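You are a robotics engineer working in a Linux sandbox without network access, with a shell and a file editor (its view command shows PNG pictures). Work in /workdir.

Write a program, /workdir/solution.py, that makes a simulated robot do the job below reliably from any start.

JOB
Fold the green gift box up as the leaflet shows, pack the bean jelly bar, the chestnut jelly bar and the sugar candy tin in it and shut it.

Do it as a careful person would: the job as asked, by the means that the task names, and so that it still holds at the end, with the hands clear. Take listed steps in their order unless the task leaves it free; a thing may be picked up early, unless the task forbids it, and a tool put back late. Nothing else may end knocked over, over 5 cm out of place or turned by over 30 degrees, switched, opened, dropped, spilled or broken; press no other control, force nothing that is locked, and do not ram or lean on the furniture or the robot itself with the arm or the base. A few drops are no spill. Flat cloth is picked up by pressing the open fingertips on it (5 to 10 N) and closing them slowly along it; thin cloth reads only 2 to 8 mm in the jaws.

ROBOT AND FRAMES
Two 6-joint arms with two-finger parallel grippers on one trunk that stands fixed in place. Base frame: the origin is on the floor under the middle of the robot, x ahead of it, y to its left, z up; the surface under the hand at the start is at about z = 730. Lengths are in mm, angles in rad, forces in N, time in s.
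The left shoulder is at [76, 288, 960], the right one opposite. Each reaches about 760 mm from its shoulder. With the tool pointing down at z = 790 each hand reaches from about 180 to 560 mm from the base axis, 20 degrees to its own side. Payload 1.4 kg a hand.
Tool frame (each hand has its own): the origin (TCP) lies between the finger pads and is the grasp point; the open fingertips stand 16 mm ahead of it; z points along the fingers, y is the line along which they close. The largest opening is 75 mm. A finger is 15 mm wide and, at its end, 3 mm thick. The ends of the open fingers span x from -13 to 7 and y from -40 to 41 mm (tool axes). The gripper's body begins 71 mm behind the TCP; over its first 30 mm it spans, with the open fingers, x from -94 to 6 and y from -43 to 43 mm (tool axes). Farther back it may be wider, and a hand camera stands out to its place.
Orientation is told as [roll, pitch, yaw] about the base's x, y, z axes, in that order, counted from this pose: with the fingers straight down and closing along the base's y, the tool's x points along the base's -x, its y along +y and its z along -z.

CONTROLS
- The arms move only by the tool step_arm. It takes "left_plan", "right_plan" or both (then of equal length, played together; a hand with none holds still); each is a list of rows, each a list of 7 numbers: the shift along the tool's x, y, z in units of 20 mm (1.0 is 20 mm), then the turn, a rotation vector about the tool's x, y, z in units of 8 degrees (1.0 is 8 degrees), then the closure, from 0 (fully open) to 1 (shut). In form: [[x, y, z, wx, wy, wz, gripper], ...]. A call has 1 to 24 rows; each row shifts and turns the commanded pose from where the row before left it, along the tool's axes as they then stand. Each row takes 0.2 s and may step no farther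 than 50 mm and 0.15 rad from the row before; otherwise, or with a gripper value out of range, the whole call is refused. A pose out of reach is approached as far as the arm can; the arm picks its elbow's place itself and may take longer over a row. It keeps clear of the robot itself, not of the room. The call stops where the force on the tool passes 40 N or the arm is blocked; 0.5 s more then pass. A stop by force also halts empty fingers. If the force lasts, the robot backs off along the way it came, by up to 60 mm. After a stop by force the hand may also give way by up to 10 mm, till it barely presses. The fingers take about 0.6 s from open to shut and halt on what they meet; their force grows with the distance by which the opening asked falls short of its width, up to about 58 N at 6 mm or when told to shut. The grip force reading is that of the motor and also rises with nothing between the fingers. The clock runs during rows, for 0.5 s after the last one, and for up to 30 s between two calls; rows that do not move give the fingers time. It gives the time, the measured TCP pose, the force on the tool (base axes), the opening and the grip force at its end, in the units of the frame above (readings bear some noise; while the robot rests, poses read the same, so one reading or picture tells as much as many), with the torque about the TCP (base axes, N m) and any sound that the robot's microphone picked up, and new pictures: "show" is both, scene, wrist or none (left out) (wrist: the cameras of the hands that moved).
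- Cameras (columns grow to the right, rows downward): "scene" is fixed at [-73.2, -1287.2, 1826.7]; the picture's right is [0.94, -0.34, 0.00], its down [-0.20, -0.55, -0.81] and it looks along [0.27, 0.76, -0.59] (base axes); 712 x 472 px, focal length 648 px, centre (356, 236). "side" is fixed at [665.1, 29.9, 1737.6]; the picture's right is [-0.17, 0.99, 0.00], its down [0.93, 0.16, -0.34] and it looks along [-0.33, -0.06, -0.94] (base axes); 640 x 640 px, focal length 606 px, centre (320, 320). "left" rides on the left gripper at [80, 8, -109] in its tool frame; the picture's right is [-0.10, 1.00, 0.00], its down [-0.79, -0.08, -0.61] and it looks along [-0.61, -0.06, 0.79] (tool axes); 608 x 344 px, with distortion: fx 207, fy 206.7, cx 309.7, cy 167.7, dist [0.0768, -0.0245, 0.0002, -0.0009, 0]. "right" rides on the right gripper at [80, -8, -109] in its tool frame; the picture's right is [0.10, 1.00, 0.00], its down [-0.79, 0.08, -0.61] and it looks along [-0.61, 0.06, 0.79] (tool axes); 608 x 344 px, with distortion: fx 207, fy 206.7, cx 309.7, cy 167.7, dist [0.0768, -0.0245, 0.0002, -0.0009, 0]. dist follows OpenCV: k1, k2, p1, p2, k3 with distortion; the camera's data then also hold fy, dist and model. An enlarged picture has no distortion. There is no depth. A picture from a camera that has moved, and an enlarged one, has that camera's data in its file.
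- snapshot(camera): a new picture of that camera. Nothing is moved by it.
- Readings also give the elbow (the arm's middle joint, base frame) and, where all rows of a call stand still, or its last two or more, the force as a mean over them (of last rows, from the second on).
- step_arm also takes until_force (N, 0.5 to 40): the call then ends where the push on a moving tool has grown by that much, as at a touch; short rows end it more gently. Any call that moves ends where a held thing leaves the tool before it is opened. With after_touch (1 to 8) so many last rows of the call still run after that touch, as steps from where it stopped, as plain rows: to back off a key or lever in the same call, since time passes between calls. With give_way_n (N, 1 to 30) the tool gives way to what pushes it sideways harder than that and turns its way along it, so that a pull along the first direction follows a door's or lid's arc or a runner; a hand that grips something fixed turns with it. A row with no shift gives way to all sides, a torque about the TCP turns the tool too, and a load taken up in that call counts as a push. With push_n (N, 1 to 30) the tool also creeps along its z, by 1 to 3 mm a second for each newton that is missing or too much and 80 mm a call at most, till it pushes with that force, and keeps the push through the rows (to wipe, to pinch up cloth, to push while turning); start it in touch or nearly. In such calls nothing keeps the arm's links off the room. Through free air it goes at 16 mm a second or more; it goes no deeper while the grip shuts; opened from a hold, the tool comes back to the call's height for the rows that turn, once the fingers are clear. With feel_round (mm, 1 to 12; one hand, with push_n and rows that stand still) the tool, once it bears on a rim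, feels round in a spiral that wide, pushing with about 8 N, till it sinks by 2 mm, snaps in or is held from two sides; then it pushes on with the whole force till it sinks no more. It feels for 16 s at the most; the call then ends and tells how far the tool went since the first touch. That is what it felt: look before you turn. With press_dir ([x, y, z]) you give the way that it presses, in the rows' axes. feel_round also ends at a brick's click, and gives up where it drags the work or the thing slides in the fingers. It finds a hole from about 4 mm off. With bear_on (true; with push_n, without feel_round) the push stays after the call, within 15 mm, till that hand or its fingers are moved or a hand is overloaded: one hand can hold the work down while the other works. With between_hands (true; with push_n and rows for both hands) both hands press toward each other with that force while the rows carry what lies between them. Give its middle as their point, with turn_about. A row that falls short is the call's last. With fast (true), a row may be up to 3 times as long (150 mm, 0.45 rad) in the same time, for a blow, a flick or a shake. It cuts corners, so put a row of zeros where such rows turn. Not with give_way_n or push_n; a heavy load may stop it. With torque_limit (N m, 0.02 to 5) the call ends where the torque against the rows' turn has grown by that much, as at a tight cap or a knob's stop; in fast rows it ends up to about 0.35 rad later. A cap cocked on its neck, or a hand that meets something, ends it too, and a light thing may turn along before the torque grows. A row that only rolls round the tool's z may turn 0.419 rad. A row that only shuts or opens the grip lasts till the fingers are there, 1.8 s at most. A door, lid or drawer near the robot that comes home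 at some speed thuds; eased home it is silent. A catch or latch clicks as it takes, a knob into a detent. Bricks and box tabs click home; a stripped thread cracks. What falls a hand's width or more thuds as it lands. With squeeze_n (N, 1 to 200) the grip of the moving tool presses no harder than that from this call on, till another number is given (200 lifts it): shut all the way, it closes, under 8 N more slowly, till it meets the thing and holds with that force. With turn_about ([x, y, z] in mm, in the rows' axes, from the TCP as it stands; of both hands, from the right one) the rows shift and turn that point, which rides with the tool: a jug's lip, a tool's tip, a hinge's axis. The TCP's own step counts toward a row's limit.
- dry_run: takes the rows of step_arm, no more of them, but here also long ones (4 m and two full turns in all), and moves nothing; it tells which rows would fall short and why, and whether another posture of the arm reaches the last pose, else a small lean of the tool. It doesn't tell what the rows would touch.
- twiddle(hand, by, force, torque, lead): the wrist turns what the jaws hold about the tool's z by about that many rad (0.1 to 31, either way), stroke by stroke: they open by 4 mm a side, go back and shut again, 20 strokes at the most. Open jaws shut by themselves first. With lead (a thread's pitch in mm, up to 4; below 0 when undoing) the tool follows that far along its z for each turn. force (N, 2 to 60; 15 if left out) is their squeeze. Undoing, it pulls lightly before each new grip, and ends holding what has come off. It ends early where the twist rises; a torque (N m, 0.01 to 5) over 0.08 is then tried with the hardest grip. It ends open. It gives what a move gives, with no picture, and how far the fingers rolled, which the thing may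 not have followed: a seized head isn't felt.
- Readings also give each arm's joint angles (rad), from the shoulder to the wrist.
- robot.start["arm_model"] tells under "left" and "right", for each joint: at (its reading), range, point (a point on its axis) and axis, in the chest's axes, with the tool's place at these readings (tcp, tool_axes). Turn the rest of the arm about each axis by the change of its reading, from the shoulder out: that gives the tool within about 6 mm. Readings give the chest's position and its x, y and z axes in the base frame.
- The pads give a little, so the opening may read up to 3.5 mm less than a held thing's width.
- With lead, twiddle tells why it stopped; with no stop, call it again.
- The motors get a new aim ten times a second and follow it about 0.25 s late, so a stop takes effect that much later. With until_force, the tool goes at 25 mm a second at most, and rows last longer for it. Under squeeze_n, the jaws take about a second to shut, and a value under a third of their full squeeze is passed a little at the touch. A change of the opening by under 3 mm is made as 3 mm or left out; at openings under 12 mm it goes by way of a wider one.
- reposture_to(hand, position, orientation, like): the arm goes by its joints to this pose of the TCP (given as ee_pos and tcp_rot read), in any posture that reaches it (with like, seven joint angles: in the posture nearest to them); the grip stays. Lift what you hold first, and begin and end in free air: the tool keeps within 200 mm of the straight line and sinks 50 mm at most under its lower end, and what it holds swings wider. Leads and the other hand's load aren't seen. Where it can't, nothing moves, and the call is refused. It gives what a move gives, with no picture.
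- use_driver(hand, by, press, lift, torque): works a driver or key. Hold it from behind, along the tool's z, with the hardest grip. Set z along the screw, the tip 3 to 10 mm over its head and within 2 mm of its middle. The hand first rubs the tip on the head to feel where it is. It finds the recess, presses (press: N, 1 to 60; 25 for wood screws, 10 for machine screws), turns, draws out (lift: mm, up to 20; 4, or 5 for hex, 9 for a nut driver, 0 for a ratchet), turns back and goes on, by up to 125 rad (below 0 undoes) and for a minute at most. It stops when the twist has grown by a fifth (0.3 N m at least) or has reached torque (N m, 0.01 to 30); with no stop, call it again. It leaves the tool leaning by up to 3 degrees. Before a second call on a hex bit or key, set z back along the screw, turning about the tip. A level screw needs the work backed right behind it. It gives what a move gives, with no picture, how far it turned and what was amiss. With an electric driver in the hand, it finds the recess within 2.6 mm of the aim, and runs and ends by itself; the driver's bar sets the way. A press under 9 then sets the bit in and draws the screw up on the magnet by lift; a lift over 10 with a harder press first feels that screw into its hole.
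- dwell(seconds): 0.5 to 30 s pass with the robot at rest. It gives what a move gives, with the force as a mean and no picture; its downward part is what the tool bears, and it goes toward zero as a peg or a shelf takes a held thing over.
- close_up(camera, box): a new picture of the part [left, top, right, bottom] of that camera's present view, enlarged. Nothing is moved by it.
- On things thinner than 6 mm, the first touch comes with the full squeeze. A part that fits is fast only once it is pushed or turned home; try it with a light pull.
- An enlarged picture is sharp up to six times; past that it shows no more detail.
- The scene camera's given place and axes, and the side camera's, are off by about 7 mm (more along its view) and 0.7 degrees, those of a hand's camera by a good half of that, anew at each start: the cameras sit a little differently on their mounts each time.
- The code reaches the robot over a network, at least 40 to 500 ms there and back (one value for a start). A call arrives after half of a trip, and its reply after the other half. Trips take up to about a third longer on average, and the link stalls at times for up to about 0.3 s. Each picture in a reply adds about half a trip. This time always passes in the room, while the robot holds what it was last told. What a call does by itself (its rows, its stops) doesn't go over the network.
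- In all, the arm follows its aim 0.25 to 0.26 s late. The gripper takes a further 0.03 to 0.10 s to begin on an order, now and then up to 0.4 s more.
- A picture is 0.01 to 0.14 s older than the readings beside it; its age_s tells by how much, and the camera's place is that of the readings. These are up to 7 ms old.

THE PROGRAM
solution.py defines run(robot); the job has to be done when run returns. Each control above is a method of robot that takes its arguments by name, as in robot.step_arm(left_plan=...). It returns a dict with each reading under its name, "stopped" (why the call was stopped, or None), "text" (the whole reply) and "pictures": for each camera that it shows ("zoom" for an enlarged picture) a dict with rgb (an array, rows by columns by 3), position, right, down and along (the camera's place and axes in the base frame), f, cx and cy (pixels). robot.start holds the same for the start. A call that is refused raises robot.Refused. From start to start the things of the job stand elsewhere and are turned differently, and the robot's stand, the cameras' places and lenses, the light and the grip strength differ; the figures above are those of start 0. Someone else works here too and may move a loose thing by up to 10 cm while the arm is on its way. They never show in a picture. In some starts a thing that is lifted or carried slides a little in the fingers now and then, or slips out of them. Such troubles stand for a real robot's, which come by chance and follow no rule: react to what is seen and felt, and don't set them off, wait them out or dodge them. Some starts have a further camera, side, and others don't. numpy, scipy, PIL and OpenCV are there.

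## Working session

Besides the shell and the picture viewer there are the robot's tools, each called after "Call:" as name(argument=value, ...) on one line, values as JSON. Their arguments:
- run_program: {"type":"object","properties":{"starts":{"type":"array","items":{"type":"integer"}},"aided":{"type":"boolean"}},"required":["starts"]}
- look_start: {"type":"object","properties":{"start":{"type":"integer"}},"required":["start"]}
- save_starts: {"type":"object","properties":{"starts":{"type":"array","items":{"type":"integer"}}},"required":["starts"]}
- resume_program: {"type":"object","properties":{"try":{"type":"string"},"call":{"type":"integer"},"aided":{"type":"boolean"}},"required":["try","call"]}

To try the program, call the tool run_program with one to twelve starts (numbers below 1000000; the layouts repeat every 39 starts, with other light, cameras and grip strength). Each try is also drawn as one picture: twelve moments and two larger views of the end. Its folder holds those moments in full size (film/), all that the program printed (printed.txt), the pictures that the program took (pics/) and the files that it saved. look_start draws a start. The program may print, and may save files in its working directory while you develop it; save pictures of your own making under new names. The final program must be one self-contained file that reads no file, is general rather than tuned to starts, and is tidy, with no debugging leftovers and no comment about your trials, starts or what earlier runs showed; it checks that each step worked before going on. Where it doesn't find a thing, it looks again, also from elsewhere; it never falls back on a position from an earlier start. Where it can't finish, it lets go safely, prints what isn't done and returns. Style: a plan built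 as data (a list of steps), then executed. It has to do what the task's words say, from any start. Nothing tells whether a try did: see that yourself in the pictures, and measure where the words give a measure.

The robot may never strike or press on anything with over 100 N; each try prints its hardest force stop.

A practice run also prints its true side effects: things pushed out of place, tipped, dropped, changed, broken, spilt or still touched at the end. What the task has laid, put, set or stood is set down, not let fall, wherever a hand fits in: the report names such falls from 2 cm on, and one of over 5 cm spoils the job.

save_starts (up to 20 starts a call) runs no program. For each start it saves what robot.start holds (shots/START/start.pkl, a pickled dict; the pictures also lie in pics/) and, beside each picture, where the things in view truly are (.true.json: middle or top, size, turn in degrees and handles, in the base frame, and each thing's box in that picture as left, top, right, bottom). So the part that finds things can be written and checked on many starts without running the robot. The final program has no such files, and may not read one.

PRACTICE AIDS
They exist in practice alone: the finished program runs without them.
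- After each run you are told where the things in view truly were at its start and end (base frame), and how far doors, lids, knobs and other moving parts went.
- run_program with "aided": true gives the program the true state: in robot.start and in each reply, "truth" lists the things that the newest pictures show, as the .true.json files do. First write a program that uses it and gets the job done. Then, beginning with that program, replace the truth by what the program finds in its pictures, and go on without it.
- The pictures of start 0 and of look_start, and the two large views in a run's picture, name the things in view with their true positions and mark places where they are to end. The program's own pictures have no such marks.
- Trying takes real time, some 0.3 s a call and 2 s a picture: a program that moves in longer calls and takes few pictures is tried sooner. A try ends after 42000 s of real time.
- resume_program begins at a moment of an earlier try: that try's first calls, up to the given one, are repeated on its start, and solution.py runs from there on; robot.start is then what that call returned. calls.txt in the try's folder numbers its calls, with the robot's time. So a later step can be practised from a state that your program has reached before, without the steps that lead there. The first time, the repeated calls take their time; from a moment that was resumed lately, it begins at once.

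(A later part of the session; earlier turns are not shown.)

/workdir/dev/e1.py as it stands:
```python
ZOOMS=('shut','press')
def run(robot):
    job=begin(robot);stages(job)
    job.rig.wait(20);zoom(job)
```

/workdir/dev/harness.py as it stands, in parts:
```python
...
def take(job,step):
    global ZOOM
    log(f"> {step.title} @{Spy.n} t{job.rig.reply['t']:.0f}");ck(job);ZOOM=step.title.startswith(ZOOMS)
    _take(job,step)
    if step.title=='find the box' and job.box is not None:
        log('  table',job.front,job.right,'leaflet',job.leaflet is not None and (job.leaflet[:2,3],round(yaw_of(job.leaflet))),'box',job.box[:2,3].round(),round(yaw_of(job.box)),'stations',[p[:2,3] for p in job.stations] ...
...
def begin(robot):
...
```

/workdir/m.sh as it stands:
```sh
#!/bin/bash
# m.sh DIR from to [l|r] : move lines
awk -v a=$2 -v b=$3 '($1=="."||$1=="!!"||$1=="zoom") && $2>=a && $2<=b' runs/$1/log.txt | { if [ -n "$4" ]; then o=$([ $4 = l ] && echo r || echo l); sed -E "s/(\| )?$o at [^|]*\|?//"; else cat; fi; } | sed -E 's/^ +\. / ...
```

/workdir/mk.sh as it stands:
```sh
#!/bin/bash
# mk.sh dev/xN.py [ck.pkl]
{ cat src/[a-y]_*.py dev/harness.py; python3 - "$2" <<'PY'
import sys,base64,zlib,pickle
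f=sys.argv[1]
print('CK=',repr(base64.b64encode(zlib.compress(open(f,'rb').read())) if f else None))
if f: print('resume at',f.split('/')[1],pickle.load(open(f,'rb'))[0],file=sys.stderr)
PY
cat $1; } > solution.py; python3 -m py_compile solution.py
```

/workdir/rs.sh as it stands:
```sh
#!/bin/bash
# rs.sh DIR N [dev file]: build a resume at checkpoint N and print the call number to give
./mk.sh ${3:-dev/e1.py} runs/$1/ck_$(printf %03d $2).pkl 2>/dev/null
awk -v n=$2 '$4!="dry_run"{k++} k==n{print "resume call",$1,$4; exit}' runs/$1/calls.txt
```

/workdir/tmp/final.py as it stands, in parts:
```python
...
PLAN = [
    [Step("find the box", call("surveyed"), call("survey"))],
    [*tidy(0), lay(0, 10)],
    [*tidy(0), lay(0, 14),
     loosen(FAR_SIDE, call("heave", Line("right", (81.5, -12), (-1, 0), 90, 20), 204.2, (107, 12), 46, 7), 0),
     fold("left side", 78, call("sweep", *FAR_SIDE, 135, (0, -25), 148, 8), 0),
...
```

```bash
cd /workdir && ./m.sh 081_start16 83 110 | grep -v '^[0-9]* l at [^|]*$' ; for d in 080_start2 080_start10; do n=$(grep -m1 -oP '> loosen the left side @\K\d+' runs/$d/log.txt); ./m.sh $d $((n+3)) $((n+5)); done; cat > dev/e6.py <<'EOF'
ZOOMS=('loosen',)
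def run(robot):
    job=begin(robot)
    take(job,PLAN[2][-4])
EOF
sed -i 's/^def zoom(job,cam=.scene.,at=(0,0,30),half=170)/def zoom(job,cam="scene",at=(0,0,30),half=220)/' dev/harness.py; ./rs.sh 080_start16 81 dev/e6.py
```

```text
84 r at [1 -60 20] aim [12 -123 0] f[0 7 -3] F[2 -2 0] g63 | l at [-14 103 -3] aim [-12 107 4] f[0 -4 -13] F[-1 0 12] g0
86 r at [14 -35 133] aim [12 -62 148] f[0 6 -4] F[1 -5 -1] g63 | l at [-14 104 -2] aim [-12 107 4] f[0 -3 -13] F[1 5 12] g0
87 r at [14 -138 59] aim [12 -135 59] f[0 0 0] F[-1 2 0] g63 | l at [-15 108 -2] aim [-12 107 4] f[0 0 -13] F[0 -1 11] g0
95 r at [6 -56 20] aim [12 -123 0] f[0 7 -3] F[0 1 0] g63 | l at [-15 102 -3] aim [-12 107 3] f[0 -4 -13] F[0 3 12] g0
97 r at [14 -37 132] aim [12 -62 147] f[0 6 -4] F[2 -10 -1] g63 | l at [-15 102 -3] aim [-12 107 3] f[0 -3 -13] F[2 5 11] g0
98 r at [13 -138 59] aim [12 -135 59] f[0 0 0] F[0 0 0] g63 | l at [-15 107 -3] aim [-12 107 3] f[0 0 -13] F[-2 -2 11] g0
106 r at [13 -118 4] aim [12 -123 0] f[0 7 -3] F[0 -8 3] g64 | l at [-17 102 -4] aim [-12 107 3] f[0 -4 -13] F[2 5 11] g0
108 r at [12 -59 145] aim [12 -62 147] f[0 6 -4] F[1 -7 3] g64 | l at [-17 103 -3] aim [-12 107 3] f[0 -3 -13] F[-2 1 12] g0
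109 r at [12 -138 60] aim [12 -135 59] f[0 0 0] F[0 2 -1] g63 | l at [-18 106 -3] aim [-12 107 3] f[0 0 -13] F[-1 0 11] g0
85 r at [13 -118 5] aim [12 -123 0] f[0 7 -3] F[1 -8 6] g64 | l at [-15 102 -2] aim [-12 107 4] f[0 -4 -13] F[-2 0 15] g0
87 r at [14 -61 143] aim [12 -62 147] f[0 6 -4] F[1 -6 3] g64 | l at [-14 103 -1] aim [-12 107 4] f[0 -3 -13] F[-1 1 12] g0
112 r at [9 -117 -4] aim [12 -122 -7] f[0 7 0] F[0 -7 0] g64 | l at [-15 103 0] aim [-12 107 3] f[0 -4 -13] F[2 7 13] g0
113 r at [12 -64 136] aim [12 -64 141] f[0 6 -4] F[3 -11 2] g63 | l at [-15 104 -1] aim [-12 107 3] f[0 -3 -13] F[0 2 14] g0
114 r at [12 -136 51] aim [12 -135 52] f[0 0 0] F[-1 1 0] g63 | l at [-15 106 0] aim [-12 107 3] f[0 0 -13] F[0 -1 12] g0
resume call 81 snapshot
```

Call:
resume_program(try="080_start16", call=81, aided=true)

```text
start 16: the program ran to its end; ended at 215 s after 22 calls; force stops 0; side effects: none; picture: runs/082_start16/film.png
truly, at the start (base frame, mm): green gift box middle [322.0, 27.0, 731.0], turned -109.0 degrees; bean jelly bar middle [241.0, 302.0, 739.0], turned 149.0 degrees; green gift box inside top [324.0, 26.0, 733.0], turned -109.0 degrees; chestnut jelly bar middle [401.0, 359.0, 739.0], turned -171.0 degrees; sugar candy tin middle [350.0, -218.0, 739.0], turned 16.0 degrees; green gift box right side middle [290.0, -70.0, 731.0], turned to 0.0 degrees (shut 90.0, open 0.0); green gift box right front ear middle [213.0, -44.0, 731.0], turned to -0.0 degrees (shut 90.0, open 0.0); green gift box front wall middle [247.0, 52.0, 731.0], turned to -0.0 degrees (shut 90.0, open 0.0); green gift box right back ear middle [365.0, -95.0, 731.0], turned to 0.0 degrees (shut 90.0, open 0.0); green gift box wall top middle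 [224.0, 60.0, 731.0], turned to -0.0 degrees (shut 90.0, open 0.0); green gift box left front ear middle [278.0, 149.0, 731.0], turned to -0.0 degrees (shut 90.0, open 0.0); green gift box inner wall middle [202.0, 67.0, 731.0], turned to 0.0 degrees (shut 90.0, open 0.0); green gift box back wall middle [398.0, 1.0, 731.0], turned to -0.0 degrees (shut 90.0, open 0.0); green gift box left side middle [355.0, 123.0, 731.0], turned to 0.0 degrees (shut 90.0, open 0.0); green gift box right lid wing middle [441.0, -111.0, 731.0], turned to 0.0 degrees (shut 90.0, open 0.0); green gift box lid middle [469.0, -23.0, 731.0], turned to -0.0 degrees (shut 90.0, open 0.0)
truly, at the end (base frame, mm): green gift box middle [397.0, -38.0, 732.0], turned -163.0 degrees; bean jelly bar middle [308.0, 297.0, 739.0], turned 179.0 degrees; green gift box inside top [398.0, -39.0, 733.0], turned -163.0 degrees; chestnut jelly bar middle [401.0, 359.0, 739.0], turned -171.0 degrees; sugar candy tin middle [308.0, 371.0, 739.0], turned 23.0 degrees; green gift box wall top middle [367.0, 61.0, 732.0], turned to -0.0 degrees (shut 90.0, open 0.0); green gift box back wall middle [421.0, -114.0, 732.0], turned to -0.0 degrees (shut 90.0, open 0.0); green gift box front wall middle [374.0, 38.0, 732.0], turned to 1.0 degrees (shut 90.0, open 0.0); green gift box inner wall middle [360.0, 84.0, 733.0], turned to 0.0 degrees (shut 90.0, open 0.0); green gift box lid middle [443.0, -185.0, 732.0], turned to 0.0 degrees (shut 90.0, open 0.0); green gift box right back ear middle [324.0, -144.0, 732.0], turned to 0.0 degrees (shut 90.0, open 0.0); green gift box left front ear middle [470.0, 70.0, 736.0], turned to 0.4 degrees (shut 90.0, open 0.0); green gift box right lid wing middle [356.0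, -215.0, 732.0], turned to 0.1 degrees (shut 90.0, open 0.0); green gift box right front ear middle [276.0, 10.0, 732.0], turned to 0.0 degrees (shut 90.0, open 0.0); green gift box left back ear middle [518.0, -83.0, 736.0], turned to 0.1 degrees (shut 90.0, open 0.0); green gift box right side middle [300.0, -68.0, 732.0], turned to 1.3 degrees (shut 90.0, open 0.0)
truly, parts that move: green gift box right side turns from 90 (shut) to 0 (open) degrees: 0 at the start, -0.1 to 6.7 on the way, 1.3 at the end; green gift box right front ear turns from 90 (shut) to 0 (open) degrees: -0 at the start, -0 to -0 on the way, 0 at the end; green gift box front wall turns from 90 (shut) to 0 (open) degrees: -0 at the start, -0 to 2 on the way, 1 at the end; green gift box right back ear turns from 90 (shut) to 0 (open) degrees: 0 at the start, 0 to 0 on the way, 0 at the end; green gift box wall top turns from 90 (shut) to 0 (open) degrees: -0 at the start, -0 to -0 on the way, -0 at the end; green gift box left front ear turns from 90 (shut) to 0 (open) degrees: -0 at the start, -0 to 0.4 on the way, 0.4 at the end; green gift box inner wall turns from 90 (shut) to 0 (open) degrees: 0 at the start, 0 to 0 on the way, 0 at the end; green gift box back wall turns from 90 (shut) to 0 (open) degrees: -0 at the start, -0 to 11.4 on the way, -0 at the end
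```

```bash
cd /workdir && ls && wc -l src/*.py && cat mk.sh rs.sh
```

```text
__pycache__
dev
l.sh
m.sh
mk.sh
mont.py
pics
q.py
r.py
rs.sh
runs
s.py
sh.py
shots
solution.py
src
start0
tmp
topview.py
v.sh
w.sh
  109 src/a_geom.py
  146 src/b_arm.py
  113 src/c_blank.py
  321 src/d_vision.py
  127 src/e_scene.py
  218 src/f_rig.py
  207 src/g_bench.py
  168 src/h_pack.py
  339 src/i_fold.py
  131 src/j_plan.py
 1879 total
#!/bin/bash
# mk.sh dev/xN.py [ck.pkl]
{ cat src/[a-y]_*.py dev/harness.py; python3 - "$2" <<'PY'
import sys,base64,zlib,pickle
f=sys.argv[1]
print('CK=',repr(base64.b64encode(zlib.compress(open(f,'rb').read())) if f else None))
if f: print('resume at',f.split('/')[1],pickle.load(open(f,'rb'))[0],file=sys.stderr)
PY
cat $1; } > solution.py; python3 -m py_compile solution.py
#!/bin/bash
# rs.sh DIR N [dev file]: build a resume at checkpoint N and print the call number to give
./mk.sh ${3:-dev/e1.py} runs/$1/ck_$(printf %03d $2).pkl 2>/dev/null
awk -v n=$2 '$4!="dry_run"{k++} k==n{print "resume call",$1,$4; exit}' runs/$1/calls.txt
```

```bash
cd /workdir && cat src/a_geom.py src/j_plan.py
```

```text
import re
from collections import Counter, namedtuple
from functools import cached_property, lru_cache
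from itertools import product
from operator import methodcaller as call

import cv2
import numpy as np
from scipy.ndimage import maximum_filter1d
from scipy.optimize import least_squares
from scipy.spatial import cKDTree
from scipy.spatial.transform import Rotation

# ---------------------------------------------------------------- geometry

TABLE = 730.0
HANDS = {"left": 1, "right": -1}
DOWN = np.diag([-1.0, 1.0, -1.0])
UP = np.array([0.0, 0.0, 1.0])


def vec(*values):
    return np.array(values, float)


def unit(v):
    return v / np.linalg.norm(v, axis=-1, keepdims=True)


def capped(v, limit):
    return v * limit / max(limit, np.linalg.norm(v))


def dot(a, b):
    return (a * b).sum(-1)


def best(options):
    """Of tuples that begin with a merit, the one with the highest."""
    return max(options, key=lambda option: option[0])


def cis(deg):
    return np.exp(1j * np.radians(deg))


def turn(rotation):
    return cv2.Rodrigues(np.array(rotation, float))[0]


def rotvec(matrix):
    return cv2.Rodrigues(np.ascontiguousarray(matrix))[0].ravel()


def rx(deg):
    return turn([np.radians(deg), 0, 0])


def ry(deg):
    return turn([0, np.radians(deg), 0])


def rz(deg):
    return turn([0, 0, np.radians(deg)])


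def wrap(deg, period=360.0):
    return (deg + period / 2) % period - period / 2


def frame(p=(0, 0, 0), R=np.eye(3)):
    T = np.eye(4)
    T[:3, :3], T[:3, 3] = R, p
    return T


def inverse(T):
    return frame(-T[:3, :3].T @ T[:3, 3], T[:3, :3].T)


def carry(T, points):
    return np.asarray(points, float) @ T[:3, :3].T + T[:3, 3]


def about(point, R):
    return frame(point - R @ point, R)


def yaw_of(T):
    return np.degrees(np.arctan2(T[1, 0], T[0, 0]))


def on_table(x, y, yaw=0.0):
    return frame((x, y, TABLE), rz(yaw))


def level(T):
    return on_table(*T[:2, 3], yaw_of(T))


def inside(polygon, points):
    """Which of the plane points lie within the polygon."""
    a, b = polygon, np.roll(polygon, -1, 0)
    x, y = points[:, :1], points[:, 1:2]
    spans = (a[:, 1] > y) != (b[:, 1] > y)
    cross = a[:, 0] + (y - a[:, 1]) * (b[:, 0] - a[:, 0]) / (b[:, 1] - a[:, 1] + 1e-12)
    return (spans & (x < cross)).sum(1) % 2 == 1


# ---------------------------------------------------------------- the plan
# In the bench frame the box's left side is the far one, its right side the near one, and the lid lies to the right.

# After its action the box is measured from above that y, with guesses at how the folds have changed.
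# A step that is not vital is passed over once its tries are spent.
Step = namedtuple("Step", "title done action y guesses tries vital", defaults=[None, (), 4, True])

FAR_SIDE = (Line("left", (81.5, 25), (1, 0), -90, 15), "left side", 41.2)
NEAR_SIDE = (Line("right", (-81.5, -25), (-1, 0), 90, 20), "right side", 41.2)
FAR_WING = (Line("right", (77, -170), (1, 0), 90, 15), "left lid wing", 33)
NEAR_WING = (Line("left", (-77, -156), (-1, 0), -90, 20), "right lid wing", 33)
FLAP = (Line("right", (28, -208.7), (0, -1), 0, 0), "lid flap", 32.6)
BACK_WALL = (Line("right", (15, -59.2), (0, -1), 0, 0), "back wall", 149.5)
FRONT_WALL = Line("left", (0, 59.1), (0, 1), 0, 0)
HANDLE = Line("left", (-82, 20), (-1, 0), -90, 15)


def anywhere(name, low, high):
    return [{name: angle} for angle in range(low, high + 1, 4)]


ROLLED = [{"front wall": wall, "wall top": bend / 2, "inner wall": bend / 2}
          for wall, bend in [(90, 180), (90, 160), *product(range(10, 91, 10), range(0, 141, 20))]]
RAISED = [{"back wall": wall, "lid": lid} for wall, lid in product(range(0, 57, 4), range(0, 37, 6))]
CLOSED = [{"back wall": wall, "lid": lid} for wall, lid in product(range(88, 29, -6), range(94, -1, -7))]
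FIND_SWEETS = [Step(f"find the {name}", call("knows", name), call("seek", name)) for name in SWEETS]


def tidy(station):
    return FIND_SWEETS + [Step(f"set the {name} aside", call("lies_ready", name, station), call("set_aside", name, station),
                               tries=5, vital=False) for name in SWEETS]


def lay(station, tolerance):
    return Step("lay the box within reach", call("stationed", station, tolerance), call("place", station, HANDLE),
                -45, tries=7, vital=False)


def loosen(flap, action, y):
    return Step(f"loosen the {flap[1]}", call("liftable", *flap), action, y, anywhere(flap[1], 0, 24), vital=False)


def fold(name, least, action, y):
    guesses = anywhere(name, -20 * ("ear" in name), 116)
    if "side" in name:
        guesses = [{**guess, name.replace("side", "front ear"): ear, name.replace("side", "back ear"): ear}
                   for guess in guesses for ear in (0, -10, -20, 88)]
    return Step(f"fold the {name}", call("bent", name, least), action, y, guesses, 6)


def ears(end, least, hand, spot, angle):
    return [fold(f"{side} {end} ear", least, call("tuck", hand, f"{side} {end} ear", spot, angle, 6), 0) for side in HANDS]


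def touch_up(*steps):
    return [step._replace(tries=2, vital=False) for step in steps]


# A back ear that stands open lies over the back wall and keeps it down.
CLOSE_EARS = touch_up(*ears("back", 83, "left", (0, -170), 160))

# Each stage is a list of steps; the first of them that is not done is the next to be taken.
PLAN = [
    [Step("find the box", call("surveyed"), call("survey"))],
    [*tidy(0), lay(0, 10)],
    [*tidy(0), lay(0, 14),
     loosen(FAR_SIDE, call("heave", Line("right", (81.5, -12), (-1, 0), 90, 20), 204.2, (107, 12), 46, 7), 0),
     fold("left side", 78, call("sweep", *FAR_SIDE, 135, (0, -25), 148, 8), 0),
     loosen(NEAR_SIDE, call("rock", Line("left", (83, 25), (1, 0), -90, 25), "right side", (-103, -25), 54, 0.9), 0),
     fold("right side", 78, call("sweep", *NEAR_SIDE, 135, (0, 25), 148, 8), 0)],
    [*tidy(0), lay(0, 14), *ears("front", 72, "left", (0, -80), 148), *ears("back", 72, "right", (0, 85), 157)],
    [*tidy(0), lay(0, 14),
     Step("loosen the front wall", call("bent", "front wall", 5),
          call("rock", Line("right", (-82, -19), (-1, 0), 90, 30), "front wall", (-10, 76), 46), 0, anywhere("front wall", 0, 32)),
     *touch_up(fold("left side", 82, call("sweep", *FAR_SIDE, 55, (0, -35), 100), 0),
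               fold("right side", 82, call("sweep", *NEAR_SIDE, 55, (0, 35), 100), 0)),
     Step("roll the front wall in", call("rolled"), call("roll", FRONT_WALL, (0, -45)), 0, ROLLED),
     Step("seat the tabs", call("seated"), call("seat", FRONT_WALL), 0, ROLLED)],
    [*tidy(1), lay(1, 6)],
    [*tidy(1), lay(1, 14),
     loosen(FAR_WING, call("heave", Line("left", (77, -156), (-1, 0), -90, 25), 187, (97, -182), 48, 6), -90),
     loosen(NEAR_WING, call("rock", Line("left", (53, -55.8), (0, 1), 0, 0), "right lid wing", (-94, -172), 56, 1), -90),
     fold("left lid wing", 88, call("sweep", *FAR_WING, 110, (-30, -125), 156, 8), -90),
     fold("right lid wing", 88, call("sweep", *NEAR_WING, 110, (15, -194), 152, 8), -90)],
    [*tidy(1), lay(1, 14), *CLOSE_EARS,
     Step("loosen the back wall", call("lid_lifted"),
          call("rock", Line("left", (-82, 18), (-1, 0), -90, 30), "back wall", (-5, -75), 48), -90, RAISED),
     fold("lid flap", 52, call("sweep", *FLAP, 115, (-22, -152), 119, 3, 55, 40), -90)],
    [*tidy(2), lay(2, 14),
     fold("back wall", 25, call("sweep", *BACK_WALL, 200, (-10, 10), 86, 3, 45, 35), 0)._replace(guesses=RAISED)],
    [*FIND_SWEETS, lay(2, 22),
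     *(Step(f"pack the {name}", call("packed", name), call("pack", name), 0, tries=7) for name in SWEETS)],
    [Step("shut the box", call("lowered", 164), call("shut", Line("right", (0, -59.2), (0, -1), 0, 0)), 0, CLOSED, 6),
     Step("press the lid home", call("is_shut"), call("level_lid", "left"), 0, CLOSED)],
]


def attempt(job, action):
    """Whether the action ran to its end; if it is cut short, the hands are taken away."""
    try:
        action(job)
    except Halted:
        job.let_go()
        return False
    return True


def take(job, step):
    """Act, then measure the result."""
    attempt(job, step.action)
    for _ in range(3):
        if step.y is None or attempt(job, call("watch", step.y, step.guesses)):
            break


def complete(job, stage):
    """Work through a stage; returns the step that could not be done, if there is one."""
    tries = Counter()
    while True:
        step = next((step for step in stage if (step.vital or tries[step.title] < step.tries) and not step.done(job)), None)
        if step is None or tries[step.title] == step.tries:
            return step
        tries[step.title] += 1
        take(job, step)


def run(robot):
    job = Job(robot)
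    failed = next(filter(None, (complete(job, stage) for stage in PLAN)), None)
    job.let_go()
    print(f"Not done: could not {failed.title}, nor do what follows." if failed else "The box is folded, packed and shut.")
```

```bash
cd /workdir && grep -n "\brx(\|\bry(" src/*.py dev/harness.py dev/e1.py dev/mock.py dev/fromck.py | head; cat dev/e1.py; cat dev/harness.py
```

```text
src/a_geom.py:55:def rx(deg):
src/a_geom.py:59:def ry(deg):
ZOOMS=('shut','press')
def run(robot):
    job=begin(robot);stages(job)
    job.rig.wait(20);zoom(job)


# ---- dev harness
import os, pickle, base64, time, traceback
np.set_printoptions(precision=1,suppress=True,linewidth=200)
_log=open('log.txt','w')
def log(*a): print(*a,file=_log,flush=True)
SHORT={'left side':'LS','right side':'RS','left front ear':'LFE','right front ear':'RFE','left back ear':'LBE','right back ear':'RBE','front wall':'FW','wall top':'WT','inner wall':'IW','back wall':'BW','lid':'LID','lid flap':'FLAP','left lid wing':'LW','right lid wing':'RW'}
STD=('hardest','t:','stops so far','left_','right_','left joints','right joints','chest','truth','picture','Picture')
ZOOM=False;JOB=None;ZOOMS=()
class Spy:
    n=0;truth={};fresh={}
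    def __init__(s,r): s._r=r;s.start=r.start;s.Refused=r.Refused
    def __getattr__(s,k):
        def f(**kw):
            try: r=getattr(s._r,k)(**kw)
            except s.Refused as e: log('   !! refused',k,str(e)[:200]);raise
            if k!='dry_run': Spy.n+=1
            if k=='dry_run':
                if 'would meet' in r['text']: log('   dry',re.findall(r'short: row ([\d, ]+)',r['text']))
            elif k not in('snapshot','close_up'):
                for l in r['text'].split('\n'):
                    if not l.startswith(STD): log('   !!',Spy.n,l[:200])
            for t in r.get('truth') or []: Spy.truth[t['name']]=t;Spy.fresh[t['name']]=Spy.n
            return r
        return f
def show(views,fit):
    ims=[]
    fr=panel_frames(fit.box,fit.folds)
    for v,c in zip(views,fit.cameras):
        im=cv2.resize(np.clip(v.rgb*1.25,0,255).astype(np.uint8),None,fx=2,fy=2,interpolation=cv2.INTER_CUBIC);e=match_edges(v,c,fr,3)
        for q,o in zip(v.project(e.point),e.found&(abs(e.offset)<1.2)): cv2.circle(im,tuple(np.round(q*2+.5).astype(int)),1,(255,255,0) if o else (255,0,0),-1)
        cv2.putText(im,str(Spy.n),(210,30),0,1,(255,0,255),2);ims.append(im[:560,200:1016])
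    cv2.imwrite(f'look_{Spy.n:03d}.jpg',np.hstack(ims)[...,::-1])
    tr=lambda n:Spy.truth['green gift box '+n]['now'] if Spy.fresh.get('green gift box '+n,-9)>=Spy.n-len(views) else None
    b=Spy.truth.get('green gift box')
    log(f'  look {Spy.n} {fit.hits.sum()}/{fit.misses.sum()}',fit.box[:2,3].round(),round(yaw_of(fit.box)),b and f"d{(fit.box[:2,3]-b['centre'][:2]).round()}{wrap(yaw_of(fit.box)-b['yaw']-90):.0f} t{b['tilt']}",' '.join(f"{SHORT[n]}{a:.0f}"+(f"({tr(n):.0f})" if tr(n) is not None and abs(tr(n)-a)>2.5 else '') for n,a in fit.folds.items() if abs(a)>2.5 or abs(tr(n) or 0)>2.5))
def pack_views(views): return [{**v.__dict__,'rgb':np.clip(v.rgb+.5,0,255).astype(np.uint8),'excess':0,'green':0,'tints':0,'clear':v.clear>.99} for v in views]
_track=track_blank
def track_blank(views,box,folds,guesses,firm):
    fit=_track(views,box,folds,guesses,firm);show(views,fit)
    import gzip;pickle.dump((box,pack_views(views),{n:t for n,t in Spy.truth.items()},folds,guesses),gzip.open(f'v_{Spy.n:03d}.pkl','wb',1))
    return fit
def where(job,h):
    r=job.rig;a=r.aims[h];I=inverse(job.box)
    return f"{h[0]} at {carry(I,carry(r.tool(h),a.point)).round()} aim {carry(I,a.place).round()} f{(I[:3,:3]@a.force).round()} F{(I[:3,:3]@r.reply[h+'_contact_force']).round()} g{r.gap(h):.0f}"
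_move=Workplace.move
def move(self,speed,options=None,**paths):
    _move(self,speed,options,**paths)
    if speed<160:
        log('      .',Spy.n,' | '.join(where(self,h) for h in paths))
        if ZOOM: zoom(self)
Workplace.move=move
_notice=Workplace.notice
def notice(self,views,nearby=None):
    old=dict(self.sweets);_notice(self,views,nearby)
    if len(views)==1 and not os.path.exists(f'look_{Spy.n:03d}.jpg'): cv2.imwrite(f'look_{Spy.n:03d}.jpg',np.clip(views[0].rgb[...,::-1],0,255).astype(np.uint8))
    for name,p in self.sweets.items():
        t=Spy.truth.get(name)
        if p is not old.get(name): log('  sweet',Spy.n,name[:5],p[:2,3].round(),round(yaw_of(p)),'bench',carry(inverse(self.bench),p[:3,3])[:2].round(),t and ((p[:2,3]-t['centre'][:2]).round(),round(wrap(yaw_of(p)-t['yaw'],180)),t['tilt'],t['centre'][2]))
        elif name==nearby: log('  sweet',Spy.n,name[:5],'UNSEEN')
Workplace.notice=notice
_init=Halted.__init__
def _halt(s,*a): _init(s,*a);log('   HALT',Spy.n,*a)
Halted.__init__=_halt
_take=take
def take(job,step):
    global ZOOM
    log(f"> {step.title} @{Spy.n} t{job.rig.reply['t']:.0f}");ck(job);ZOOM=step.title.startswith(ZOOMS)
    _take(job,step)
    if step.title=='find the box' and job.box is not None:
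        log('  table',job.front,job.right,'leaflet',job.leaflet is not None and (job.leaflet[:2,3],round(yaw_of(job.leaflet))),'box',job.box[:2,3].round(),round(yaw_of(job.box)),'stations',[p[:2,3] for p in job.stations],[p[:2,3].round() for p in job.sweets.values()])
def ck(job):
    rig=dict(job.rig.__dict__)
    rig['arms']={h:dict(a.__dict__) for h,a in rig['arms'].items()};rig['aims']={h:tuple(a) for h,a in rig['aims'].items()};rig['reply']={k:v for k,v in rig['reply'].items() if k not in('pictures','truth')};rig.pop('robot')
    pickle.dump((Spy.n,rig,{k:v for k,v in job.__dict__.items() if k!='rig'}),open(f'ck_{Spy.n:03d}.pkl','wb'))
def begin(robot):
    if not CK: job=Job(Spy(robot));job.stage=0;return job
    import zlib
    Spy.n,rig,d=pickle.loads(zlib.decompress(base64.b64decode(CK)))
    sp=Spy(robot);sp.start=dict(rig['reply'],pictures={h:dict(position=[0,0,0],right=[1,0,0],down=[0,1,0],along=[0,0,1]) for h in HANDS})
    job=Job(sp);job.__dict__.update(d)
    for h,a in rig.pop('arms').items(): job.rig.arms[h].__dict__.update(a)
    rig['aims']={h:Aim(*a) for h,a in rig['aims'].items()};job.rig.__dict__.update(rig)
    if type(robot).__name__=='Mock': robot.attach(job)
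    return job
def stages(job,last=99):
    try:
        for job.stage in range(job.stage,min(last+1,len(PLAN))):
            f=complete(job,PLAN[job.stage])
            if f: log('FAILED',f.title);print('FAILED',f.title);break
    except Exception: log(traceback.format_exc());print('CRASH')
    ck(job);log(f"END @{Spy.n} t{job.rig.reply['t']:.0f}")
    if job.box is not None: zoom(job)
_cams={}
def zoom(job,cam="scene",at=(0,0,30),half=220):
    if cam not in _cams: _cams[cam]=View(job.rig.robot.snapshot(camera=cam)['pictures'][cam])
    v=_cams[cam];P=carry(job.box,at);uv=v.pixels(P);k=half*v.focal[0]/carry(inverse(v.camera),P)[2];H,W=v.clear.shape
    r=job.rig.robot.close_up(camera=cam,box=[int(max(0,uv[0]-k)),int(max(0,uv[1]-k*.7)),int(min(W,uv[0]+k)),int(min(H,uv[1]+k*.7))])
    im=r['pictures']['zoom']['rgb'][...,::-1].copy();cv2.putText(im,str(Spy.n),(10,30),0,1,(255,0,255),2);cv2.imwrite(f'look_{Spy.n:03d}.jpg',im)
    b=Spy.truth.get('green gift box')
    log('  zoom',Spy.n,b and (b['centre'],b['yaw']+90,b['tilt']),' '.join(f"{SHORT[n[15:]]}{t['now']:.0f}" for n,t in Spy.truth.items() if abs(t.get('now',0))>1.5 and Spy.fresh[n]==Spy.n))
ang=lambda n:Spy.truth['green gift box '+n]['now']
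```

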